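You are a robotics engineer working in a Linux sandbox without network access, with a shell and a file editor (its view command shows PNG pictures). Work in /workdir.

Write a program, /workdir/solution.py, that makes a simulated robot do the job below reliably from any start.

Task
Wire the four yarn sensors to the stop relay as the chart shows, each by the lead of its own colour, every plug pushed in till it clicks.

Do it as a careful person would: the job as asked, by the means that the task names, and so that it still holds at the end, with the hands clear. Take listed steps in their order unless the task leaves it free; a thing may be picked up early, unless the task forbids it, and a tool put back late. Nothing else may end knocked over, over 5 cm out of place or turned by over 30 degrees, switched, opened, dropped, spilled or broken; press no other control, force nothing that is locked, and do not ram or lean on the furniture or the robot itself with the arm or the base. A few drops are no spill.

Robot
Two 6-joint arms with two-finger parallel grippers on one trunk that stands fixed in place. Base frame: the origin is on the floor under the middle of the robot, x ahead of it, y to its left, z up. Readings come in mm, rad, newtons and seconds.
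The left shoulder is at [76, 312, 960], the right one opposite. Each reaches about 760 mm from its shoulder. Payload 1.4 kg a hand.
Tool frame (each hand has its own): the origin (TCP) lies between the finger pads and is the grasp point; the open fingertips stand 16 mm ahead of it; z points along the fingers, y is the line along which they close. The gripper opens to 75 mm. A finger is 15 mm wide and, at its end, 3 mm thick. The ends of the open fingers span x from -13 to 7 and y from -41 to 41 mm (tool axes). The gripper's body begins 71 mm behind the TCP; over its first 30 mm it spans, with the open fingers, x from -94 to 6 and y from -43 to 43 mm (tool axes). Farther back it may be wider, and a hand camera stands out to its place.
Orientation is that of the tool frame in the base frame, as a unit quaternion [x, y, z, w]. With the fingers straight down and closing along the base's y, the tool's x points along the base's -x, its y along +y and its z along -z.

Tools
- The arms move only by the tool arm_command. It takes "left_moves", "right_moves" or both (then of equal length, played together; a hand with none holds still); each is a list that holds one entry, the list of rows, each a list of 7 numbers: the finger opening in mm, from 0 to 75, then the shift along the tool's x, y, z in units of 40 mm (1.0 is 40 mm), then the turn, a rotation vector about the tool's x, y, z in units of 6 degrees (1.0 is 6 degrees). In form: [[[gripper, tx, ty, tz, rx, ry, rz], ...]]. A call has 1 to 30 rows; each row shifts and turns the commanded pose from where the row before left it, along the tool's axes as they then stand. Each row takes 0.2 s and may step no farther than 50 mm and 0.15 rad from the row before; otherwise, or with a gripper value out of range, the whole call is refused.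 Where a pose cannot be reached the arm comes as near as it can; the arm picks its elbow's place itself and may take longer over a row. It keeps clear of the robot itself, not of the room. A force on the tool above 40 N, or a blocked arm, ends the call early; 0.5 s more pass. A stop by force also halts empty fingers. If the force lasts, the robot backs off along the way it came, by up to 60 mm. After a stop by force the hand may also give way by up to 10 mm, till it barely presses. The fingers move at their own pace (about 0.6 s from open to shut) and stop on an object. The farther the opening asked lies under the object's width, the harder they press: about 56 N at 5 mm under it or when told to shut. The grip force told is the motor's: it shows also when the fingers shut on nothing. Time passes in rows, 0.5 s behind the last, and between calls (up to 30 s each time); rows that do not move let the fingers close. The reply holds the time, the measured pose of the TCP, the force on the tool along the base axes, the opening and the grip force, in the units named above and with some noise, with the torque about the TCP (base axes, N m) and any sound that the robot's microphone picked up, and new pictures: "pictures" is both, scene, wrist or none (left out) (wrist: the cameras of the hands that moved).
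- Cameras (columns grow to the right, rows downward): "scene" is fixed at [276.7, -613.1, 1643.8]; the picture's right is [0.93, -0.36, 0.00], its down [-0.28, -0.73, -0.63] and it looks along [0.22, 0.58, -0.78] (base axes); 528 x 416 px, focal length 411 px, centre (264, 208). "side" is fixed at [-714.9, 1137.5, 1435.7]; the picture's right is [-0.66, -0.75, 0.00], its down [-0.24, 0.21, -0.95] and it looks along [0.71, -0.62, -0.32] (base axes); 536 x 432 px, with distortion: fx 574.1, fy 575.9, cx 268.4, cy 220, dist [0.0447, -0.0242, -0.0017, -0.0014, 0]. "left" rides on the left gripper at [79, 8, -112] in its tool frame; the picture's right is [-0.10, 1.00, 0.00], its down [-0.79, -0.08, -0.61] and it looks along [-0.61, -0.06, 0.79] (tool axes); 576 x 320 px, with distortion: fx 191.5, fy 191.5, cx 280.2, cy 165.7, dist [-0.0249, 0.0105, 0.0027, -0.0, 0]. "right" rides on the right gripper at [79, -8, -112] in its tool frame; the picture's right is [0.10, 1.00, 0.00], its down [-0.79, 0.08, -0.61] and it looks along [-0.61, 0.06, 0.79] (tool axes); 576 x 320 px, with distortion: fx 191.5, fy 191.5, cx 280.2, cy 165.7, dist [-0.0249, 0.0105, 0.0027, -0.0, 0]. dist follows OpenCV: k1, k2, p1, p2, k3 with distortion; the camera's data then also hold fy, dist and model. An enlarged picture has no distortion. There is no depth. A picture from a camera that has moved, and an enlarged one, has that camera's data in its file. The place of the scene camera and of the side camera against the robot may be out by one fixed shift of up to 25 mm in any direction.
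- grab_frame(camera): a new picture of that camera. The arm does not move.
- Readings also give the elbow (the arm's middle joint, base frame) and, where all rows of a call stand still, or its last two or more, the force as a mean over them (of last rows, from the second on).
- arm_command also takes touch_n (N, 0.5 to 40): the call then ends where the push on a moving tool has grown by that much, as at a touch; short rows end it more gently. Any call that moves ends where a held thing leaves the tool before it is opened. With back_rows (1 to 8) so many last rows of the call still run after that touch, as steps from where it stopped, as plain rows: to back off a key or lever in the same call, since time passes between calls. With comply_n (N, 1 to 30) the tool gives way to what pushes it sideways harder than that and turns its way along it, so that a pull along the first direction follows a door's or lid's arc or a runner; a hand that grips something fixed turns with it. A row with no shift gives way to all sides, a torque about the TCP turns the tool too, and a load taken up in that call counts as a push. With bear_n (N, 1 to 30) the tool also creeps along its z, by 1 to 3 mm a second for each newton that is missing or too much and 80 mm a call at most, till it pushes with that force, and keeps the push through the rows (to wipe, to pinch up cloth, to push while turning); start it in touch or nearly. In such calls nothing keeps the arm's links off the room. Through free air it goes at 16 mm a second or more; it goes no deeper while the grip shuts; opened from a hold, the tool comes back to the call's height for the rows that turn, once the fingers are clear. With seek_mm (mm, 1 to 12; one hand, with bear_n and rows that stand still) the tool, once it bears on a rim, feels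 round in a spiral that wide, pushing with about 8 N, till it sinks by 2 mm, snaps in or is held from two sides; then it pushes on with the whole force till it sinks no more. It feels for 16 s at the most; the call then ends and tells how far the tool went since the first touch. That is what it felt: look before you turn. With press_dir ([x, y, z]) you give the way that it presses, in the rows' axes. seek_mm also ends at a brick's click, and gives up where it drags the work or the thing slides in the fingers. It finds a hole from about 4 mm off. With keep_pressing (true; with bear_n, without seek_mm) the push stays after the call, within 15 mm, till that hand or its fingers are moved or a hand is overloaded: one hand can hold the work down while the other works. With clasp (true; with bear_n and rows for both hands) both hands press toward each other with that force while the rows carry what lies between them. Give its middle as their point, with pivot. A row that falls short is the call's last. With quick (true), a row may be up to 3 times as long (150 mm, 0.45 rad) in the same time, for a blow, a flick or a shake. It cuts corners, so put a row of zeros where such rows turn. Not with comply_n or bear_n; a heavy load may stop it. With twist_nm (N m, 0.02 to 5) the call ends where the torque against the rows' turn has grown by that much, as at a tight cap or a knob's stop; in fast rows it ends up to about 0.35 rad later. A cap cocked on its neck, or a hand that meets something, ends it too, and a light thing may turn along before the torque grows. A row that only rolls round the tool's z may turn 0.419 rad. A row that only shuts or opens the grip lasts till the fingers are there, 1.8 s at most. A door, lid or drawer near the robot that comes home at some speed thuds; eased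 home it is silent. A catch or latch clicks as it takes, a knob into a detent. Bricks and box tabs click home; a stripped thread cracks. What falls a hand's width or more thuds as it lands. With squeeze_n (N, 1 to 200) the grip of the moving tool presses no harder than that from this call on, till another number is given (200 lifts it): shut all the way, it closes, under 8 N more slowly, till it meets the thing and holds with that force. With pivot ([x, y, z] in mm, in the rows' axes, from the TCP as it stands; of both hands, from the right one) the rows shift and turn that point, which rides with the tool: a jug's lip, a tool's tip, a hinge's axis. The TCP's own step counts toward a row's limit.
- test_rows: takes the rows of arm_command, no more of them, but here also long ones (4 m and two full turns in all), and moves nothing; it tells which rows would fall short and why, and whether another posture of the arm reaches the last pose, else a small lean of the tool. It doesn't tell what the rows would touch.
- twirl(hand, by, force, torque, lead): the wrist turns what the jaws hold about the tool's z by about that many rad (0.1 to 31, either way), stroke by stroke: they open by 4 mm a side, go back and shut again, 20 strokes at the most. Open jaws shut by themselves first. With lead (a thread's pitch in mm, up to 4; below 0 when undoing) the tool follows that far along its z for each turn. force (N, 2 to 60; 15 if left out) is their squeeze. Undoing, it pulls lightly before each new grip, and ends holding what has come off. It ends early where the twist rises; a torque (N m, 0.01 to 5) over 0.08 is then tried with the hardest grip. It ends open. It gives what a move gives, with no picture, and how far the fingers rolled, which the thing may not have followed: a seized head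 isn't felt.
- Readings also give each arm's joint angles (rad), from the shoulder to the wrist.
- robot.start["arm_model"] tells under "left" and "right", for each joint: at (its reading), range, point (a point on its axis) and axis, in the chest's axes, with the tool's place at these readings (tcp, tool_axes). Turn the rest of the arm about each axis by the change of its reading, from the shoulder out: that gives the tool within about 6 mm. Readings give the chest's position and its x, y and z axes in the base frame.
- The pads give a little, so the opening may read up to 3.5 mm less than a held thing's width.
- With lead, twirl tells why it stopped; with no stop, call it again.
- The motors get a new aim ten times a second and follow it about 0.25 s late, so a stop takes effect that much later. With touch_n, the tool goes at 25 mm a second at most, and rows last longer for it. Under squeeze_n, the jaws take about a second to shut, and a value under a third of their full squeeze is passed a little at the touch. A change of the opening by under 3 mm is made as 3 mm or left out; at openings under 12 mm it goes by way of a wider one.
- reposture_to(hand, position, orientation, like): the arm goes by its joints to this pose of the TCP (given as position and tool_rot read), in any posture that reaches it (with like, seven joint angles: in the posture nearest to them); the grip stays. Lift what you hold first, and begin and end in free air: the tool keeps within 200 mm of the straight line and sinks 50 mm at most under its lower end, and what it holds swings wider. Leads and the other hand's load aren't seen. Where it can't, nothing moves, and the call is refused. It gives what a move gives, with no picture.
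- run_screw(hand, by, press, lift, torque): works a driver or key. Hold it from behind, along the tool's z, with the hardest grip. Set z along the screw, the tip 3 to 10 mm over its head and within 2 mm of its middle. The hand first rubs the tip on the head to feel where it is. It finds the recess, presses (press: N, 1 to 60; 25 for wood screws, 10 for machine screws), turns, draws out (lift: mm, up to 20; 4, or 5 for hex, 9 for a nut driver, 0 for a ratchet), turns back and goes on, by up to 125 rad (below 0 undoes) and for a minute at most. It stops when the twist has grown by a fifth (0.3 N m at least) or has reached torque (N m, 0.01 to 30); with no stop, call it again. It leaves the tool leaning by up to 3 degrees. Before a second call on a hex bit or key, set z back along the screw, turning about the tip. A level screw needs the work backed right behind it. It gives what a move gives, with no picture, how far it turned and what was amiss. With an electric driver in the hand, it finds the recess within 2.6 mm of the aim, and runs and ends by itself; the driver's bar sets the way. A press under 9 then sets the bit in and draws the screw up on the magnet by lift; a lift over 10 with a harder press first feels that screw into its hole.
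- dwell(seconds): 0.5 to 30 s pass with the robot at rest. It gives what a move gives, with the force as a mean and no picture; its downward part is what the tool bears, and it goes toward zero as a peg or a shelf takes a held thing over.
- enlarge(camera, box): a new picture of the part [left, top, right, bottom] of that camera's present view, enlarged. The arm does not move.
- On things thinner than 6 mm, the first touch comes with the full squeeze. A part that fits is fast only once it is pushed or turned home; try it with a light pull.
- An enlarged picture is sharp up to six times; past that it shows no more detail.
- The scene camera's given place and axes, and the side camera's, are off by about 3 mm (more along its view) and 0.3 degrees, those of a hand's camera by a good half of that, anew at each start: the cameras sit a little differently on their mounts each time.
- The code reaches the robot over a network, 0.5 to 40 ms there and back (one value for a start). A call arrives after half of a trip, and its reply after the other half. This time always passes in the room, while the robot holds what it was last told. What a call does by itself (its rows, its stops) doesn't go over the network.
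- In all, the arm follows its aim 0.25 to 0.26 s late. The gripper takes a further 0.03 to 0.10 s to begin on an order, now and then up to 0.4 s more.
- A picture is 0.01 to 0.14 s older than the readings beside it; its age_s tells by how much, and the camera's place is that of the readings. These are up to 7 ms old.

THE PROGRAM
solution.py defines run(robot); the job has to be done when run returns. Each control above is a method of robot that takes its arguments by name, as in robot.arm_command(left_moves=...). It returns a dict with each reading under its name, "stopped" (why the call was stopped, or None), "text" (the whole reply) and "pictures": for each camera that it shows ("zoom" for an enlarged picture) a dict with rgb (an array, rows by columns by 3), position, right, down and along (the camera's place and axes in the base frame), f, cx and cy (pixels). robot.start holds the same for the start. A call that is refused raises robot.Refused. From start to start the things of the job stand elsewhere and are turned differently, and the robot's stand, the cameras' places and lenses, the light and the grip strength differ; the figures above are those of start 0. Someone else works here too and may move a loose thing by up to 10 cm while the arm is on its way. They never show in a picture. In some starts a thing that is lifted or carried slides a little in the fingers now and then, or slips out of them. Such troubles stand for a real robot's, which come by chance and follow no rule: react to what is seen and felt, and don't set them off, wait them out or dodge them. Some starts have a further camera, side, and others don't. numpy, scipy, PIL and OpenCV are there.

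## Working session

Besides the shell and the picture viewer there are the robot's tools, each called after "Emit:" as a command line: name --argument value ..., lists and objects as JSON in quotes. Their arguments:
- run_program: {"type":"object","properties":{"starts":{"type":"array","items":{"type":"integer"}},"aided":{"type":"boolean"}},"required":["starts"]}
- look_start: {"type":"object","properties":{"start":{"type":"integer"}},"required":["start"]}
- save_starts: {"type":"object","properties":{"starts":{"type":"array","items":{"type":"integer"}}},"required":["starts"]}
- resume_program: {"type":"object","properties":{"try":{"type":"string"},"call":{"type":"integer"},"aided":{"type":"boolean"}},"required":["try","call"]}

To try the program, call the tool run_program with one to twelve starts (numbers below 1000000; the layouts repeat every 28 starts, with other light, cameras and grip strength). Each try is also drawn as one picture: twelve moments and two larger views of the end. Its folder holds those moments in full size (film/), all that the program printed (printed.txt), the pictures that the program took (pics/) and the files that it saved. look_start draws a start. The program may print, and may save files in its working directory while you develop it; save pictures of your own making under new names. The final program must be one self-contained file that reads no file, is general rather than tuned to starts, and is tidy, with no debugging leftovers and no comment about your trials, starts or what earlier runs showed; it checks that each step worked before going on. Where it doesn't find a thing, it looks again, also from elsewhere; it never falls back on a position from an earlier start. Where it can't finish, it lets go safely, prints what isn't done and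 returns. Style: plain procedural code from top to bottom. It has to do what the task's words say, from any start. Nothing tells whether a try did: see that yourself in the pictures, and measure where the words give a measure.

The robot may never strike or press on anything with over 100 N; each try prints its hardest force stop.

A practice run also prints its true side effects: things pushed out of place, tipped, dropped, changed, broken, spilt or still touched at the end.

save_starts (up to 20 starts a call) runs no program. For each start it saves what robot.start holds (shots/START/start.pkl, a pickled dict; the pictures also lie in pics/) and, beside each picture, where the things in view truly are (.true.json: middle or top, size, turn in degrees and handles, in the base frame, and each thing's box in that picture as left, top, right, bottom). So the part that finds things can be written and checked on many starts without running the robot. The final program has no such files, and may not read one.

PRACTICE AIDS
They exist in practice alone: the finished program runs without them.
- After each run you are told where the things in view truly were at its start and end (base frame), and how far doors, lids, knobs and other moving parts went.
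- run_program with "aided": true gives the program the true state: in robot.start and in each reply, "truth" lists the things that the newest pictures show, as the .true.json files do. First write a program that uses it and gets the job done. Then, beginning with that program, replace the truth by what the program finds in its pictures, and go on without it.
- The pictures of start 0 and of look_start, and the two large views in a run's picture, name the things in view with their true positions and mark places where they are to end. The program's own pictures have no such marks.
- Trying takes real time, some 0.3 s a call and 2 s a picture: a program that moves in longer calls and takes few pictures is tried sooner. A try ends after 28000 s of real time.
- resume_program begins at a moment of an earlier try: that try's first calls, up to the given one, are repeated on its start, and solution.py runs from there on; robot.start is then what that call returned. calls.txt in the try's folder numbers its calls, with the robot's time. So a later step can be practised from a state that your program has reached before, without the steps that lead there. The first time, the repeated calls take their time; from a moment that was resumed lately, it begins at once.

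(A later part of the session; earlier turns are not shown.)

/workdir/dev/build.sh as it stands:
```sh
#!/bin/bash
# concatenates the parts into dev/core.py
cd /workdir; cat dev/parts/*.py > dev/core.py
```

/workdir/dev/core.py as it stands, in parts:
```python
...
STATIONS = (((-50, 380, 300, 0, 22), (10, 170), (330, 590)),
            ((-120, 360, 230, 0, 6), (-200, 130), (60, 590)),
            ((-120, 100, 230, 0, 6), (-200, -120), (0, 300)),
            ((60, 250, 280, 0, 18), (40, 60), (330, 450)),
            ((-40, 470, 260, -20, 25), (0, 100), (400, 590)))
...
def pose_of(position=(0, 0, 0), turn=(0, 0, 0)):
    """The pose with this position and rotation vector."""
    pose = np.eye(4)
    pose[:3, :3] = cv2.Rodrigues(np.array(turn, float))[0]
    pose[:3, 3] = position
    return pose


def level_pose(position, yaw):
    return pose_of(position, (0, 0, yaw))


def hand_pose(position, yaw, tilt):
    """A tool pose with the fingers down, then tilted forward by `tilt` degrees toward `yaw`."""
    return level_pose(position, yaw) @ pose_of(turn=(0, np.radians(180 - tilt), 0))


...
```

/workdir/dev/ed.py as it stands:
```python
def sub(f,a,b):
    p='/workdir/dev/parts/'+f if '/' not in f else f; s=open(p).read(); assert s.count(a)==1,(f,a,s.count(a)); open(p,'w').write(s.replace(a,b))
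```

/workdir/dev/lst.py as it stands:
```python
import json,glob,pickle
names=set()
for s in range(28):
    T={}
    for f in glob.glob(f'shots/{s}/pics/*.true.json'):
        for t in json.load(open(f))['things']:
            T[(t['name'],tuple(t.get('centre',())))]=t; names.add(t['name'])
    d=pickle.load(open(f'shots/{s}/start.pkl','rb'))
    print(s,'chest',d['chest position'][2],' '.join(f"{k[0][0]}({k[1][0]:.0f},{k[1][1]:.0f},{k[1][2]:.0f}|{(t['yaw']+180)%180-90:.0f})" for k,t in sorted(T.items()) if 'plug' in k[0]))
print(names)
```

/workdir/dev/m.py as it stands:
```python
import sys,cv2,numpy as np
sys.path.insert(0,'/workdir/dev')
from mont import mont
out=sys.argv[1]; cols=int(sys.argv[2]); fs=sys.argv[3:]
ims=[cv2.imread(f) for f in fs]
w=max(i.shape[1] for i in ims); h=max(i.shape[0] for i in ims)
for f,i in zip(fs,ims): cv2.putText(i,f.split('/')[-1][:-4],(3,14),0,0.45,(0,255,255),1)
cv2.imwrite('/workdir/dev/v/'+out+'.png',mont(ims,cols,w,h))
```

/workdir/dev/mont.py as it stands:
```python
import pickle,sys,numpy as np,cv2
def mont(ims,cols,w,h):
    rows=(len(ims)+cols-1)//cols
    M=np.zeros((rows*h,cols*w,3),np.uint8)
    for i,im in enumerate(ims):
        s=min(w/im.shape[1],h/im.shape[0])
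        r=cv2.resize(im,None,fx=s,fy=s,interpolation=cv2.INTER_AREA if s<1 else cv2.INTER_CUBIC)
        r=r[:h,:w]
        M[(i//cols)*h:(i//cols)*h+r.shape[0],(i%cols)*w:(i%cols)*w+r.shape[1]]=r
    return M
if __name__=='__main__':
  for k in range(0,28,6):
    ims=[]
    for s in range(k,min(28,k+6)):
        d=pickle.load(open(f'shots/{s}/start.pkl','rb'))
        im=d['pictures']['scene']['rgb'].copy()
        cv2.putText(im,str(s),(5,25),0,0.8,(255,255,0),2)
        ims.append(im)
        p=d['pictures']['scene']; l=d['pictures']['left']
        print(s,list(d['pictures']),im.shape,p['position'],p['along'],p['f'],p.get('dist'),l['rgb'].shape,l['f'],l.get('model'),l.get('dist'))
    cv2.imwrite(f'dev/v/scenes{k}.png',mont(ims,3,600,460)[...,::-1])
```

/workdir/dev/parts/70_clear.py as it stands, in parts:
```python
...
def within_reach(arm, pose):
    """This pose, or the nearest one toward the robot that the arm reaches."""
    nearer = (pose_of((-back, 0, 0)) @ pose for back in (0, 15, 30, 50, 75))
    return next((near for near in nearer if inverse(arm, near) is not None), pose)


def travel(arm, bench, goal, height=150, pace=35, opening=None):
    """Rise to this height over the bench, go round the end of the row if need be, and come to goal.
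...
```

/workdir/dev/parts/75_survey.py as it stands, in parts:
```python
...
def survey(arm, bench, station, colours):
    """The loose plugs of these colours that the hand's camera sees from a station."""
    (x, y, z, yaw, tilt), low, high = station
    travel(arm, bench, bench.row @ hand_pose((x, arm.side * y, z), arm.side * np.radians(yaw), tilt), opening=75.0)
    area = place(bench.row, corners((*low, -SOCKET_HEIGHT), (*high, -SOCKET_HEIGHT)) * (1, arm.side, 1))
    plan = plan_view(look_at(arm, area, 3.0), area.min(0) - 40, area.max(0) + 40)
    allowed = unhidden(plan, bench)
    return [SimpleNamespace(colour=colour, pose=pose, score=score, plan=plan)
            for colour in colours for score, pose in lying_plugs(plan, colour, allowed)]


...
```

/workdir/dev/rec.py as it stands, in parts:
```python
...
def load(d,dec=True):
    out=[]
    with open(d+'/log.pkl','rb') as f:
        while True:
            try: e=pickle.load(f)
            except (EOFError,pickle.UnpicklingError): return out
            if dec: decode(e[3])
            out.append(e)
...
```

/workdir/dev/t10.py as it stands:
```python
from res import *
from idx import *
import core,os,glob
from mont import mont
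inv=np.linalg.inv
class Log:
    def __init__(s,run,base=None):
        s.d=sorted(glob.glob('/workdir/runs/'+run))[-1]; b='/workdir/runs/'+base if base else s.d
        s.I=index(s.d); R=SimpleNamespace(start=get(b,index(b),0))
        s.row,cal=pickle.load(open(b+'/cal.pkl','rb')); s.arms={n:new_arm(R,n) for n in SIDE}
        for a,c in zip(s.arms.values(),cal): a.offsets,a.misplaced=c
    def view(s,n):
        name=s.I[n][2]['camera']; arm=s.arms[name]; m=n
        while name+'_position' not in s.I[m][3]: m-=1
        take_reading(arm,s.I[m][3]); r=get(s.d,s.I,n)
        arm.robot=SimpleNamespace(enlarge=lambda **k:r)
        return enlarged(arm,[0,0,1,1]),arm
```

```bash
cd /workdir/dev; python3 - <<'E'
from ed import sub
sub('70_clear.py','''    """This pose, or the nearest one toward the robot that the arm reaches."""
    nearer = (pose_of((-back, 0, 0)) @ pose for back in (0, 15, 30, 50, 75))
''','''    """This pose, or one that is drawn back and tilted just so far that the arm reaches it."""
    nearer = (pose_of((-10 * step, 0, 0)) @ pose @ pose_of(turn=(0, -0.04 * step, 0)) for step in range(8))
''')
sub('75_survey.py','''    travel(arm, bench, bench.row @ hand_pose((x, arm.side * y, z), arm.side * np.radians(yaw), tilt), opening=75.0)
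''','''    pose = bench.row @ hand_pose((x, arm.side * y, z), arm.side * np.radians(yaw), tilt)
    travel(arm, bench, within_reach(arm, pose), opening=75.0)
''')
E
bash build.sh; python3 - <<'E'
from t10 import *
L=Log('018*'); arm=L.arms['left']
for ry in (-108,0,108):
    row=level_pose((489,ry,780),0)
    print([ (within_reach(arm,P)[0,3]-P[0,3]).round() for P in (row@hand_pose(s[0][:3],np.radians(s[0][3]),s[0][4]) for s in STATIONS)])
E
grep -B1 -A1 'short by 36' ../runs/018_start3/trace.txt | cut -c1-150; python3 lst.py 2>/dev/null | head -3 | cut -c1-250; cd ..; python3 dev/lst.py | cut -c1-220
```

```text
[np.float64(0.0), np.float64(0.0), np.float64(-30.0), np.float64(-50.0), np.float64(0.0)]
[np.float64(0.0), np.float64(0.0), np.float64(0.0), np.float64(-30.0), np.float64(0.0)]
[np.float64(-10.0), np.float64(0.0), np.float64(0.0), np.float64(-30.0), np.float64(-40.0)]
2763  survey left 2 ['r(426,327,746|-7)1.39']
2764     ! ['left hand out of reach, approached as far as the arm can: row 5 (row 5: joint 4 at its end (1 is at the shoulder); short by 36.0 mm and 0
2768  survey left 3 ['r(546,338,746|-23)1.39']
--
3764  survey right 2 ['b(514,-281,746|-15)1.32', 'b(479,-268,746|150)1.07']
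3765     ! ['right hand out of reach, approached as far as the arm can: row 6 (row 6: joint 4 at its end (1 is at the shoulder); short by 36.0 mm and 
3769  survey right 3 ['b(522,-291,746|-7)1.38']
0 chest 960.1 b(750,-232,746|6) b(755,-278,746|6) g(567,-255,746|34) g(592,-294,746|34) r(750,473,746|34) r(776,435,746|34) y(534,409,746|11) y(543,364,746|11)
1 chest 960.1 b(651,-466,746|-9) b(658,-421,746|-9) g(715,-356,746|21) g(732,-399,746|21) r(626,396,746|-1) r(627,442,746|-1) y(575,312,746|34) y(601,274,746|34)
2 chest 960.0 b(663,-416,746|-24) b(682,-374,746|-24) g(573,-347,746|30) g(596,-387,746|30) r(691,351,746|34) r(716,313,746|34) y(655,220,746|-23) y(673,262,746|-23)
3 chest 960.2 b(575,-446,746|-11) b(590,-402,746|-19) g(673,-263,746|32) g(698,-302,746|32) r(614,441,746|-12) r(624,486,746|-12) y(551,311,746|-7) y(557,356,746|-7)
4 chest 960.1 b(604,-459,746|15) b(616,-503,746|15) g(536,-345,746|28) g(558,-385,746|28) r(603,347,746|-20) r(619,391,746|-20) y(765,273,746|21) y(781,230,746|21)
5 chest 959.9 b(546,-468,746|-20) b(562,-424,746|-20) g(703,-346,746|-32) g(728,-308,746|-32) r(571,426,746|8) r(577,380,746|8) y(642,293,746|-17) y(657,337,746|-17)
6 chest 960.1 b(592,-406,746|-8) b(598,-361,746|-8) g(670,-241,746|7) g(676,-287,746|7) r(744,429,746|10) r(752,384,746|10) y(599,318,746|-4) y(602,364,746|-4)
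7 chest 960.1 b(555,-280,746|8) b(561,-325,746|8) g(579,-174,746|16) g(592,-218,746|16) r(629,525,746|-9) r(636,570,746|-9) y(570,451,746|29) y(592,411,746|29)
8 chest 959.9 b(673,-297,746|11) b(682,-342,746|11) g(535,-368,746|-18) g(549,-324,746|-18) r(740,331,746|10) r(748,286,746|10) y(593,290,746|29) y(615,249,746|28)
9 chest 959.9 b(684,-473,746|-12) b(694,-428,746|-12) g(624,-235,746|4) g(627,-281,746|4) r(625,400,746|-11) r(634,446,746|-11) y(601,255,746|22) y(618,213,746|22)
10 chest 960.1 b(502,-576,746|-28) b(523,-535,746|-28) g(528,-438,746|-26) g(548,-397,746|-26) r(598,338,746|-2) r(599,384,746|-2) y(698,180,746|-32) y(722,219,746|-32)
11 chest 959.9 b(527,-389,746|-15) b(539,-345,746|-15) g(608,-292,746|-11) g(617,-247,746|-11) r(752,467,746|2) r(754,421,746|2) y(572,384,746|4) y(575,338,746|4)
12 chest 960.1 b(688,-399,746|-26) b(708,-357,746|-26) g(730,-255,746|-1) g(731,-209,746|-1) r(757,420,746|26) r(777,378,746|26) y(553,308,746|-6) y(558,353,746|-6)
13 chest 959.9 b(547,-350,746|17) b(560,-394,746|17) g(595,-260,746|-33) g(620,-222,746|-33) r(549,440,746|-14) r(560,485,746|-14) y(540,336,746|0) y(541,382,746|0)
14 chest 959.9 b(760,-284,746|16) b(772,-328,746|16) g(537,-274,746|3) g(540,-320,746|3) r(696,392,746|1) r(708,432,746|7) y(732,255,746|-23) y(748,298,746|-20)
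15 chest 959.8 b(682,-408,746|-36) b(709,-371,746|-36) g(753,-314,746|-4) g(756,-268,746|-4) r(539,419,746|34) r(551,379,746|22) y(688,342,746|6) y(695,296,746|6)
16 chest 959.9 b(528,-444,746|4) b(531,-490,746|4) g(748,-272,746|7) g(753,-318,746|7) r(750,347,746|0) r(750,393,746|0) y(662,315,746|9) y(669,270,746|9)
17 chest 960.0 b(581,-495,746|-9) b(588,-450,746|-9) g(572,-286,746|2) g(573,-332,746|2) r(699,408,746|-10) r(707,453,746|-10) y(574,367,746|11) y(583,322,746|11)
18 chest 960.0 b(588,-449,746|-36) b(615,-412,747|-37) g(733,-275,746|16) g(746,-319,746|16) r(745,436,746|4) r(747,390,746|4) y(696,311,746|1) y(697,265,746|1)
19 chest 960.0 b(573,-499,746|15) b(579,-542,746|5) g(677,-362,746|28) g(699,-402,746|28) r(720,354,746|-10) r(728,399,746|-10) y(711,286,746|22) y(729,243,746|22)
20 chest 959.9 b(511,-345,746|13) b(521,-390,746|13) g(675,-194,746|24) g(694,-236,746|24) r(736,458,746|-25) r(754,500,746|-17) y(698,352,746|-40) y(727,388,746|-39)
21 chest 960.1 b(647,-375,746|37) b(674,-412,746|37) g(757,-257,746|-36) g(784,-220,746|-36) r(572,417,746|3) r(574,370,746|6) y(634,408,746|5) y(659,367,746|10)
22 chest 959.8 b(723,-228,746|22) b(740,-271,746|22) g(562,-312,746|-25) g(581,-270,746|-25) r(736,424,746|-2) r(737,470,746|-2) y(521,399,746|12) y(531,354,746|12)
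23 chest 959.9 b(732,-376,746|20) b(747,-420,746|20) g(661,-354,746|-4) g(664,-308,746|-4) r(512,320,746|4) r(515,274,746|4) y(604,340,746|31) y(628,301,746|31)
24 chest 960.1 b(673,-373,746|24) b(691,-415,746|24) g(574,-404,746|-17) g(588,-360,746|-17) r(569,342,746|-11) r(578,387,746|-11) y(570,254,746|-2) y(572,300,746|-2)
25 chest 959.9 b(716,-280,746|6) b(721,-326,746|6) g(575,-292,746|38) g(604,-328,746|38) r(737,284,746|-37) r(765,321,746|-37) y(546,312,746|-8) y(552,357,746|-8)
26 chest 960.0 b(718,-331,746|18) b(732,-375,746|18) g(622,-358,746|-14) g(633,-313,746|-14) r(677,391,746|0) r(678,437,746|0) y(502,354,746|19) y(517,310,746|19)
27 chest 960.1 b(762,-461,746|-9) b(770,-415,746|-9) g(635,-289,746|-8) g(641,-243,746|-8) r(709,361,746|23) r(726,319,746|23) y(571,274,746|-33) y(596,313,746|-33)
{'red plug', 'green lead', 'yellow plug', 'blue lead', 'wiring chart', 'blue plug', 'red lead', 'yellow lead', 'green plug'}
```

Emit:
run_program --starts '[13,24]'

```text
start 13: the program ran to its end; ended at 476 s after 519 calls; force stops 0; side effects: none; picture: runs/019_start13/film.png
truly, at the start (base frame, mm): red lead middle [424.0, 494.0, 742.0]; red plug middle [560.0, 485.0, 746.0], turned -104.0 degrees; red plug middle [549.0, 440.0, 746.0], turned -104.0 degrees; yellow lead middle [405.0, 360.0, 742.0]; yellow plug middle [541.0, 382.0, 746.0], turned -90.0 degrees; yellow plug middle [540.0, 336.0, 746.0], turned -90.0 degrees; green lead middle [481.0, -210.0, 742.0]; green plug middle [620.0, -222.0, 746.0], turned -123.0 degrees; green plug middle [595.0, -260.0, 746.0], turned -123.0 degrees; blue lead middle [425.0, -411.0, 742.0]; blue plug middle [547.0, -350.0, 746.0], turned -73.0 degrees; blue plug middle [560.0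, -394.0, 746.0], turned -73.0 degrees
truly, at the end (base frame, mm): red lead middle [372.0, 177.0, 761.0]; red plug middle [474.0, 278.0, 779.0], turned -89.0 degrees; red plug middle [474.0, 73.0, 779.0], turned -91.0 degrees; yellow lead middle [386.0, 194.0, 748.0]; yellow plug middle [474.0, 204.0, 779.0], turned -90.0 degrees; yellow plug middle [485.0, 316.0, 746.0], turned -34.0 degrees; green lead middle [434.0, -143.0, 750.0]; green plug middle [591.0, -223.0, 746.0], turned -116.0 degrees; green plug middle [474.0, -104.0, 779.0], turned -90.0 degrees; blue lead middle [338.0, -142.0, 759.0]; blue plug middle [395.0, -19.0, 746.0], turned -44.0 degrees; blue plug middle [474.0, -178.0, 779.0], turned -91.0 degrees
[ WARN:0@42.585] global loadsave.cpp:1063 imwrite_ Unsupported depth image for selected encoder is fallbacked to CV_8U.
Not done: the yellow sensor to channel 4, the green sensor to channel 1, the blue sensor to channel 3
 y+20 r+22 r+20 b+17 bmmmmmmmmm gD gm+22 yD 691s

start 24: the program ran to its end; ended at 473 s after 415 calls; force stops 0; side effects: none; picture: runs/019_start24/film.png
truly, at the start (base frame, mm): red lead middle [441.0, 391.0, 742.0]; red plug middle [578.0, 387.0, 746.0], turned -101.0 degrees; red plug middle [569.0, 342.0, 746.0], turned -101.0 degrees; yellow lead middle [436.0, 280.0, 742.0]; yellow plug middle [572.0, 300.0, 746.0], turned -92.0 degrees; yellow plug middle [570.0, 254.0, 746.0], turned -92.0 degrees; green lead middle [452.0, -342.0, 742.0]; green plug middle [588.0, -360.0, 746.0], turned -107.0 degrees; green plug middle [574.0, -404.0, 746.0], turned -107.0 degrees; blue lead middle [559.0, -450.0, 742.0]; blue plug middle [673.0, -373.0, 746.0], turned -66.0 degrees; blue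 plug middle [691.0, -415.0, 746.0], turned -66.0 degrees
truly, at the end (base frame, mm): red lead middle [391.0, 47.0, 772.0]; red plug middle [474.0, 178.0, 779.0], turned -89.0 degrees; red plug middle [475.0, -27.0, 780.0], turned -90.0 degrees; yellow lead middle [394.0, -16.0, 768.0]; yellow plug middle [474.0, 104.0, 779.0], turned -89.0 degrees; yellow plug middle [474.0, -117.0, 779.0], turned -90.0 degrees; green lead middle [387.0, -94.0, 777.0]; green plug middle [475.0, 17.0, 779.0], turned -90.0 degrees; green plug middle [475.0, -204.0, 780.0], turned -90.0 degrees; blue lead middle [387.0, -134.0, 777.0]; blue plug middle [474.0, -72.0, 779.0], turned -166.0 degrees; blue plug middle [474.0, -277.0, 780.0], turned -92.0 degrees
[ WARN:0@44.422] global loadsave.cpp:1063 imwrite_ Unsupported depth image for selected encoder is fallbacked to CV_8U.
Wired, all plugs clicked: red to 2, yellow to 4, green to 1, blue to 3
 y+20 yL y+17 r+17 r+17 b+17 b+20 g+20 gL g+14 702s
```

```bash
cd /workdir; grep -v '  fit\|heard: snap\|  push\|   plan ' runs/019_start13/trace.txt | cut -c1-330 | head -64
```

```text
19     ! ['right hand out of reach, approached as far as the arm can: row 3 (row 3: the arm would meet the other arm; short by 9.0 mm and 0.035 rad)'] (401,-0,883|7) [-2.9 -3.3 -0.2] 75.0
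23     ! ['right hand out of reach, approached as far as the arm can: row 2 (row 2: the arm would meet the other arm; short by 9.0 mm and 0.052 rad)'] (412,10,897|-1) [-1.3 -0.8  0.1] 75.0
27 row (489,53,780|0) [(array([-0.1, -0.7,  0. , -0.7, -0.7, -0.8, -0.8]), array([-2.4, -1.8,  7. ])), (array([ 0.5,  0.4,  0. ,  0.4,  0.4, -0.8, -1.8]), array([ 2. ,  2. , -1.2]))]
30 chart (694,39,740|2) {'red': 2, 'yellow': 4, 'green': 1, 'blue': 3}
35  survey left 0 ['r(543,433,746|-15)1.55', 'r(553,477,746|-15)1.51', 'y(535,376,746|-0)1.59', 'y(535,330,746|-0)1.58']
35 PLUG_IN left yellow (535,376,746|-0) 36 154.0
46   hand 12.0 (array([-6.4, -0. , -5.8]), 39)
51   hand 12.0 (array([-5.7, -0. , -6. ]), 39)
63   approach 0 0.0 6h(-38.7,7.0,-7.9) 6h(-20.2,-1.6,-6.6) 6h(-14.1,-3.3,-3.8) 5h(-5.6,2.3,-1.8) 5h(-2.1,1.2,-0.5) 5(-0.5,0.9,-0.7) ok
79  survey left 0 ['r(544,432,746|-15)1.54', 'r(555,476,746|-15)1.51', 'y(489,305,746|45)1.45']
79 PLUG_IN left red (555,476,746|-15) 36 228.0
89   hand 12.0 (array([-7.9,  0. , -4.5]), 38)
93   hand 12.0 (array([-4.6, -0.1, -5.8]), 39)
105   approach 0 0.0 5h(-36.6,5.2,-4.5) 5h(-22.0,4.0,-6.1) 5h(-11.7,0.9,-4.5) 5h(-7.5,-0.0,-2.9) 4h(-2.6,-0.5,-0.9) 4(-0.6,-0.5,-0.9) ok
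122  survey left 0 ['r(481,257,746|-0)1.14', 'y(489,305,746|45)1.45']
127  survey left 1 ['r(461,392,746|23)1.49', 'r(486,256,746|-0)1.27', 'y(488,305,746|45)1.44', 'y(486,171,746|-7)1.27']
127 PLUG_IN left red (461,392,746|23) 36 22.5
137   hand 12.0 (array([-8.7,  0. , -3.9]), 37)
141   hand 12.0 (array([-2.3, -0.5, -6.5]), 40)
153   approach 0 0.0 6h(-41.1,2.9,-10.7) 6h(-20.9,0.3,-5.7) 7h(-13.0,0.5,-4.0) 6h(-6.7,0.2,-1.9) 7h(-3.4,0.1,-1.1) 7h(-1.8,0.1,-1.4) ok
169  survey left 0 ['y(489,305,746|45)1.45']
175  survey right 0 ['g(613,-217,746|-30)1.49', 'g(588,-255,746|-30)1.47', 'b(555,-388,746|15)1.52', 'b(542,-344,746|15)1.49']
175 PLUG_IN right blue (555,-388,746|15) 36 -228.0
186   hand 11.8 (array([-8.5,  0.6, -6.6]), 39)
191   hand 11.8 (array([-8.7,  0.7, -6.4]), 39)
203   approach 0 0.0 6h(-34.8,2.1,-5.7) 6h(-23.4,-2.4,-7.5) 6h(-13.6,-0.8,-4.7) 5h(-6.7,0.0,-2.4) 5h(-2.1,0.7,-1.6) 5(0.2,0.4,-0.8) ok
218  survey right 0 ['g(612,-220,746|-30)1.48', 'g(588,-258,746|-30)1.48']
223  survey right 1 ['b(475,-334,746|-30)1.46']
223 PLUG_IN right blue (475,-334,746|-30) 36 -22.5
232   hand 12.0 (array([-8.9,  0.6, -4.8]), 37)
234     ! ['right hand out of reach, approached as far as the arm can: row 19 (row 19: the arm would meet the other arm; short by 11.0 mm and 0.017 rad)'] (403,-16,864|-3) [-1.3 -2.3 -0.6] 12.0
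235     ! ['right hand out of reach, approached as far as the arm can: row 1 (row 1: the arm would meet the other arm; short by 14.0 mm and 0.017 rad)'] (403,-15,863|-3) [-0.1 -0.7 -1. ] 12.0
236   hand 12.0 (array([-9. ,  0.7, -4.7]), 37)
237     ! ['right hand out of reach, approached as far as the arm can: row 1 (row 1: the arm would meet the other arm; short by 10.0 mm and 0.0 rad)'] (403,-15,863|-3) [-0.6 -1.  -1.1] 12.0
239     ! ['right hand out of reach, approached as far as the arm can: row 1 (row 1: the arm would meet the other arm; short by 8.0 mm and 0.0 rad)'] (403,-15,863|-3) [-1.2 -1.7 -0.8] 12.0
241     ! ['right hand out of reach, approached as far as the arm can: row 1 (row 1: the arm would meet the other arm; short by 4.0 mm and 0.0 rad)'] (403,-15,863|-3) [-0.6 -1.7 -0.3] 12.0
243     ! ['right hand out of reach, approached as far as the arm can: row 1 (row 1: the arm would meet the other arm; short by 4.0 mm and 0.0 rad)'] (403,-15,863|-3) [-0.2 -1.5  0.3] 12.0
245     ! ['right hand out of reach, approached as far as the arm can: row 1 (row 1: the arm would meet the other arm; short by 5.0 mm and 0.0 rad)'] (403,-15,863|-3) [-0.3 -1.4 -0.4] 12.0
247     ! ['right hand out of reach, approached as far as the arm can: row 1 (row 1: the arm would meet the other arm; short by 4.0 mm and 0.0 rad)'] (403,-15,863|-3) [-0.2 -0.1 -0.7] 12.0
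249     ! ['right hand out of reach, approached as far as the arm can: row 1 (row 1: the arm would meet the other arm; short by 6.0 mm and 0.0 rad)'] (403,-15,863|-3) [-0.5 -1.4  0.3] 12.0
251     ! ['right hand out of reach, approached as far as the arm can: row 1 (row 1: the arm would meet the other arm; short by 4.0 mm and 0.0 rad)'] (403,-15,863|-3) [-0.4 -2.  -0.2] 12.0
253     ! ['right hand out of reach, approached as far as the arm can: row 1 (row 1: the arm would meet the other arm; short by 4.0 mm and 0.0 rad)'] (403,-15,863|-3) [-0.1 -1.8 -0.4] 12.0
255     ! ['right hand out of reach, approached as far as the arm can: row 1 (row 1: the arm would meet the other arm; short by 4.0 mm and 0.0 rad)'] (403,-15,863|-3) [-0.8 -1.1 -1.1] 12.0
257     ! ['right hand out of reach, approached as far as the arm can: row 1 (row 1: the arm would meet the other arm; short by 4.0 mm and 0.0 rad)'] (403,-15,863|-3) [ 0.2 -1.7  0.4] 12.0
259     ! ['right hand out of reach, approached as far as the arm can: row 1 (row 1: the arm would meet the other arm; short by 7.0 mm and 0.0 rad)'] (403,-15,863|-3) [-0.8 -1.  -0.7] 12.0
261     ! ['right hand out of reach, approached as far as the arm can: row 1 (row 1: the arm would meet the other arm; short by 4.0 mm and 0.0 rad)'] (403,-15,863|-3) [-0.7 -0.6 -0.3] 12.0
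263     ! ['right hand out of reach, approached as far as the arm can: row 1 (row 1: the arm would meet the other arm; short by 4.0 mm and 0.0 rad)'] (403,-15,863|-3) [-0.6 -1.2  0.2] 12.0
265     ! ['right hand out of reach, approached as far as the arm can: row 1 (row 1: the arm would meet the other arm; short by 4.0 mm and 0.0 rad)'] (403,-15,863|-3) [-0.5 -0.2 -0.2] 12.0
267     ! ['right hand out of reach, approached as far as the arm can: row 1 (row 1: the arm would meet the other arm; short by 4.0 mm and 0.0 rad)'] (403,-15,863|-3) [ 0.  -1.  -0.3] 12.0
268   approach 0 0.0 5h(-47.6,-50.6,70.9) 5h(-47.8,-50.6,70.7) 5h(-47.8,-50.5,70.7) 5h(-47.7,-50.4,70.7) 5h(-47.9,-50.4,70.8) 5h(-47.7,-50.4,70.7) 5h(-47.8,-50.3,70.8) 5h(-47.8,-50.3,70.8) 5h(-47.8,-50.3,70.8) 5h(-47.7,-50.2,70.8) 5h(-47.7,-50.2,70.9) 5h(-47.7,-50.1,70.9) 5h(-47.7,-50.1,70.9) 5h(-47.7,-50.0,70.9) 5h(-47.7,-50.0,
269     ! ['right hand out of reach, approached as far as the arm can: row 1 (row 1: the arm would meet the other arm; short by 10.0 mm and 0.0 rad)'] (403,-15,863|-3) [-1.2 -0.7 -0.5] 12.0
270     ! ['right hand out of reach, approached as far as the arm can: row 1 (row 1: the arm would meet the other arm; short by 14.0 mm and 0.017 rad)'] (402,-15,864|-3) [ 0.  -1.6 -1. ] 12.0
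271   hand 12.0 (array([-9.3,  0.6, -4.6]), 37)
272     ! ['right hand out of reach, approached as far as the arm can: row 1 (row 1: the arm would meet the other arm; short by 10.0 mm and 0.0 rad)'] (402,-15,864|-3) [-1.1 -0.4 -0.3] 12.0
274     ! ['right hand out of reach, approached as far as the arm can: row 1 (row 1: the arm would meet the other arm; short by 7.0 mm and 0.0 rad)'] (402,-15,864|-3) [-0.2 -0.8  0.9] 12.0
276     ! ['right hand out of reach, approached as far as the arm can: row 1 (row 1: the arm would meet the other arm; short by 5.0 mm and 0.0 rad)'] (402,-15,864|-3) [ 0.3 -1.3 -0.7] 12.0
278     ! ['right hand out of reach, approached as far as the arm can: row 1 (row 1: the arm would meet the other arm; short by 4.0 mm and 0.0 rad)'] (402,-15,864|-3) [-0.5 -0.2  0.3] 12.0
280     ! ['right hand out of reach, approached as far as the arm can: row 1 (row 1: the arm would meet the other arm; short by 4.0 mm and 0.0 rad)'] (402,-15,864|-3) [ 0.2 -0.4  0.2] 12.0
282     ! ['right hand out of reach, approached as far as the arm can: row 1 (row 1: the arm would meet the other arm; short by 3.0 mm and 0.0 rad)'] (402,-15,863|-3) [ 0.  -0.4  0.5] 12.0
284     ! ['right hand out of reach, approached as far as the arm can: row 1 (row 1: the arm would meet the other arm; short by 6.0 mm and 0.0 rad)'] (402,-15,863|-3) [-1.1 -1.2 -0.7] 12.0
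286     ! ['right hand out of reach, approached as far as the arm can: row 1 (row 1: the arm would meet the other arm; short by 5.0 mm and 0.0 rad)'] (402,-15,863|-3) [-0.6 -2.1 -0.9] 12.0
288     ! ['right hand out of reach, approached as far as the arm can: row 1 (row 1: the arm would meet the other arm; short by 4.0 mm and 0.0 rad)'] (403,-15,863|-3) [-1.1 -0.5 -0.3] 12.0
290     ! ['right hand out of reach, approached as far as the arm can: row 1 (row 1: the arm would meet the other arm; short by 4.0 mm and 0.0 rad)'] (403,-15,863|-3) [-0.5 -0.6 -0.2] 12.0
292     ! ['right hand out of reach, approached as far as the arm can: row 1 (row 1: the arm would meet the other arm; short by 4.0 mm and 0.0 rad)'] (403,-15,863|-3) [ 0.4 -1.3 -0.2] 12.0
```

View /workdir/runs/019_start24/film.png

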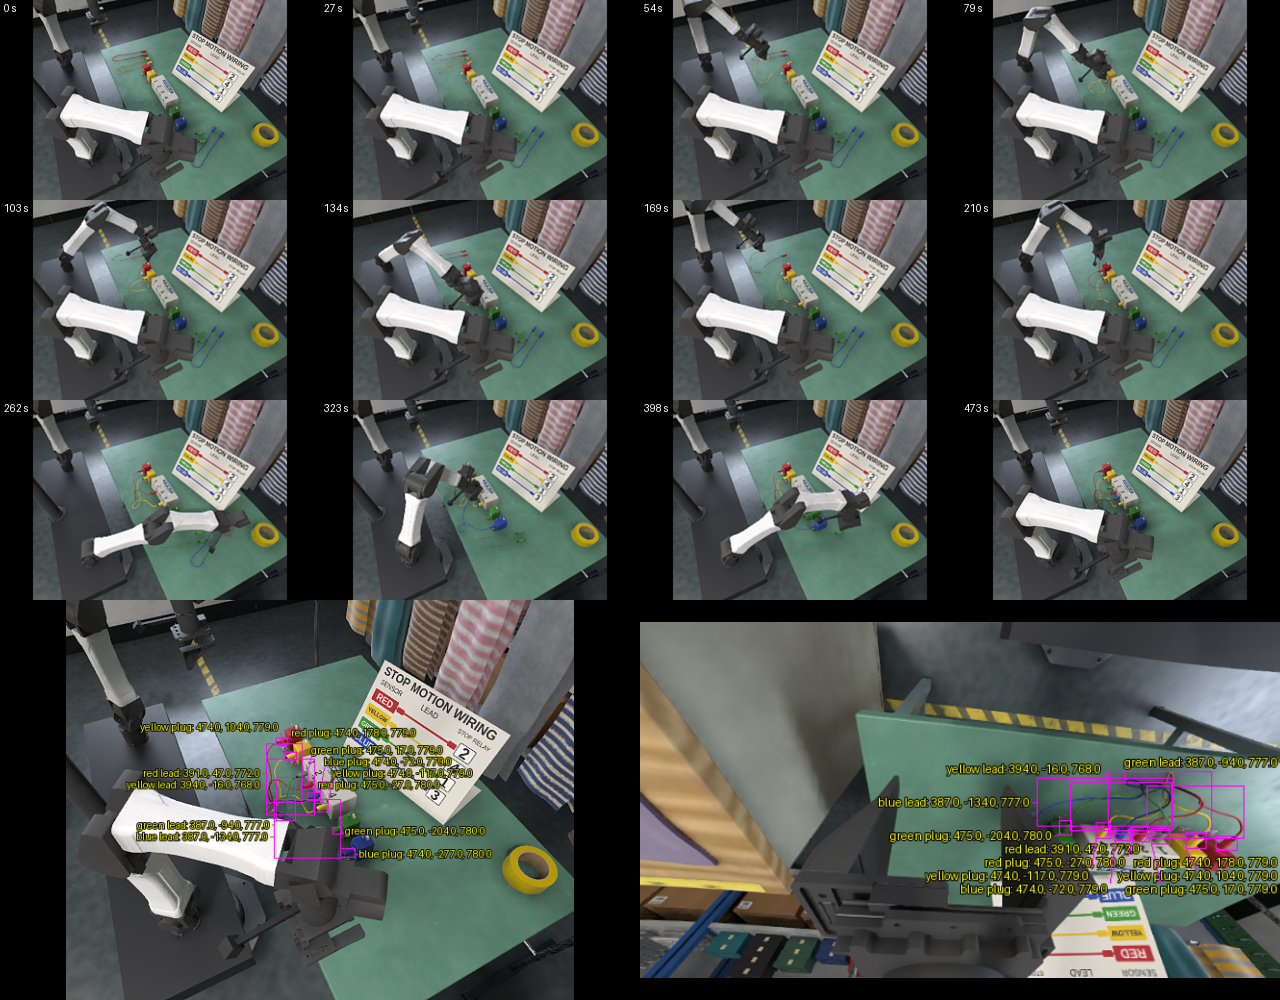

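```bash
cd /workdir; cat > dev/tr.sh <<'E'
#!/bin/bash
# tr.sh run from to [extra filter]
awk -v a=${2:-0} -v b=${3:-99999} '$1>=a && $1<=b' /workdir/runs/$1/trace.txt | grep -v "heard: snap\|  push\|meet the other${4:+\\|$4}" | sed -E 's/hand out of reach, approached as far as the arm can: row [0-9]+ \(row [0-9]+//; s/\(the readings are from after the stop\); the commanded pose is now the measured one//; s/array//g; s/,746\|/|/g; s/(approach -?[0-9]+ -?[0-9.]+) .* ([^ ]+ [^ ]+ [^ ]+)$/\1 \2/' | cut -c1-210
E
chmod +x dev/tr.sh; dev/tr.sh 019_start13 160 175 '  fit'; dev/tr.sh 019_start13 340 520 '  fit'; python3 - <<'E'
import pickle,numpy as np
P=np.array([[pickle.load(open(f'shots/{i}/start.pkl','rb'))[k+'_position'] for k in('left','right')] for i in range(28)])
print(P.min(0),P.max(0)); print(P[13])
E
```

```text
169  survey left 0 ['y(489,305|45)1.45']
169   plan yellow (489,305|45) inf None
175  survey right 0 ['g(613,-217|-30)1.49', 'g(588,-255|-30)1.47', 'b(555,-388|15)1.52', 'b(542,-344|15)1.49']
175   plan blue (555,-388|15) 0.0 plug_in
175   plan blue (542,-344|15) 0.0 plug_in
175   plan green (613,-217|-30) 2.39 drag_ready
175   plan green (588,-255|-30) 2.1 drag_ready
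175 PLUG_IN right blue (555,-388|15) 36 -228.0
342   set down (389,-13,761|0)
349  survey right 0 ['g(612,-218|-30)1.48', 'g(587,-256|-30)1.46']
354  survey right 1 []
354   plan green (612,-218|-30) inf None
354   plan green (587,-256|-30) 1.8 drag_ready
354 DRAG_READY right green (587,-256|-30) ('(545,-231,742|-22)', 0) -154.0
365   set down (511,-276,768|0)
371  survey right 0 ['g(561,-280|-23)1.55', 'g(613,-219|-30)1.49']
376  survey right 1 ['g(561,-281|-23)1.16']
376   plan green (561,-280|-23) 0.0 plug_in
376   plan green (613,-219|-30) inf None
376 PLUG_IN right green (561,-280|-23) 36 -154.0
387   hand 11.5 (([-4.1,  0.6, -2.1]), 37)
391   hand 11.5 (([ 0.2,  0.9, -4. ]), 39)
413   approach 0 0.0 4(-2.7,0.0,0.3) 4h(-1.3,-0.3,-0.7) ok
430  survey right 0 ['g(586,-220|-23)1.47']
435  survey right 1 []
435   plan green (586,-220|-23) inf None
438 empty {np.float64(67.5)}
441 empty {np.float64(-22.5), np.float64(-67.5)}
447  survey left 0 ['y(489,305|45)1.47']
452  survey left 1 ['y(489,305|45)1.43', 'y(487,172|-7)1.28']
452   plan yellow (489,305|45) inf None
458  survey right 0 ['g(584,-218|-23)1.47']
463  survey right 1 []
463   plan green (584,-218|-23) inf None
466 empty {np.float64(67.5)}
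469 empty {np.float64(-22.5), np.float64(-67.5)}
475  survey left 0 ['y(489,305|45)1.45']
480  survey left 1 ['y(489,305|45)1.46', 'y(486,172|-7)1.28']
480   plan yellow (489,305|45) 2.45 drag_ready
480 DRAG_READY left yellow (489,305|45) ('(390,168,742|61)', 20) -67.5
490   set down (400,163,769|-0)
496  survey left 0 ['y(479,308|53)1.50']
501  survey left 1 ['y(479,308|53)1.42', 'y(486,172|-7)1.29']
501   plan yellow (479,308|53) inf None
507  survey right 0 ['g(585,-218|-23)1.48']
512  survey right 1 []
512   plan green (585,-218|-23) inf None
515 empty {np.float64(67.5)}
518 empty {np.float64(-22.5), np.float64(-67.5)}
[[ 225.1  133.7  987.1]
 [ 245.3 -485.6  985.8]] [[ 303.9  496.7 1029.3]
 [ 318.9 -124.7 1027.7]]
[[ 303.9  133.7  989.8]
 [ 275.9 -442.3  987.4]]
```

```bash
cd /workdir; ls runs/019_start13/plan* | tr '\n' ' ' | sed 's/runs.019_start13.//g'; python3 dev/m.py a 3 runs/019_start13/plan{0035,0079,0127,0175,0349,0430}.jpg; dev/tr.sh 019_start24 30 520 '  fit\|   plan \|  hand'
```

```text
plan0035.jpg plan0079.jpg plan0122.jpg plan0127.jpg plan0169.jpg plan0175.jpg plan0218.jpg plan0223.jpg plan0349.jpg plan0354.jpg plan0371.jpg plan0376.jpg plan0430.jpg plan0435.jpg plan0447.jpg plan0452.jpg plan0458.jpg plan0463.jpg plan0475.jpg plan0480.jpg plan0496.jpg plan0501.jpg plan0507.jpg plan0512.jpg 30 chart (718,-97,740|14) {'red': 2, 'yellow': 4, 'green': 1, 'blue': 3}
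35  survey left 0 ['r(573,387|-15)1.43', 'r(564,343|-15)1.42', 'y(567,302|-0)1.51', 'y(566,256|-0)1.49']
35 PLUG_IN left yellow (567,302|-0) 36 154.0
62   approach 0 0.0 5h(-2.8,-0.6,-0.8) 5(0.5,0.3,0.2) ok
78  survey left 0 ['r(564,344|-15)1.42', 'r(573,388|-15)1.41', 'y(534,248|30)1.54']
78 LAY_READY left yellow (534,248|30) 15 -67.5
93   set down (557,278,766|-1)
99  survey left 0 ['r(574,390|-7)1.44', 'r(565,346|-7)1.43', 'y(553,279|38)1.48']
99 PLUG_IN left yellow (553,279|38) 36 -67.5
125   approach -10 0.0 5h(-3.4,0.7,-1.0) 5(0.9,-0.4,-0.7) ok
140  survey left 0 ['r(564,344|-15)1.43', 'r(574,390|-7)1.42']
140 PLUG_IN left red (574,390|-7) 36 228.0
166   approach 0 0.0 4h(-2.9,-0.8,-1.4) 4(1.7,-0.5,1.2) ok
181  survey left 0 ['r(520,313|60)1.52']
181 PLUG_IN left red (520,313|60) 29 22.5
207   approach 0 0.0 6h(-4.3,0.0,-2.1) 6(2.2,0.5,-0.2) ok
223  survey right 0 ['g(586,-358|-15)1.53', 'g(572,-401|-15)1.52', 'b(688,-411|23)1.41', 'b(670,-370|23)1.40']
223 PLUG_IN right blue (688,-411|23) 42 -228.0
250   approach 0 0.0 4(-3.0,-0.5,-0.5) 4(-0.2,-0.4,-0.8) ok
265  survey right 0 ['g(586,-360|-15)1.51', 'g(572,-403|-15)1.51', 'b(648,-384|30)1.41']
265 PLUG_IN right blue (648,-384|30) 36 -22.5
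292   approach 0 0.0 4h(-3.2,-2.2,-1.6) 4(1.2,0.5,0.0) ok
308  survey right 0 ['g(568,-398|-15)1.52', 'g(586,-359|-15)1.50']
308 PLUG_IN right green (568,-398|-15) 36 -154.0
335   approach 0 0.0 2h(-3.0,-0.0,-0.8) 2(2.4,-0.5,0.7) ok
351  survey right 0 ['g(583,-360|-23)1.54']
351 LAY_READY right green (583,-360|-23) 15 67.5
366   set down (553,-382,766|1)
372  survey right 0 ['g(551,-376|-38)1.53']
372 PLUG_IN right green (551,-376|-38) 29 67.5
399   approach 0 0.0 3h(-2.3,-0.2,-0.5) 3(2.6,-0.5,-0.3) ok
411 empty set()
414 empty set()
```

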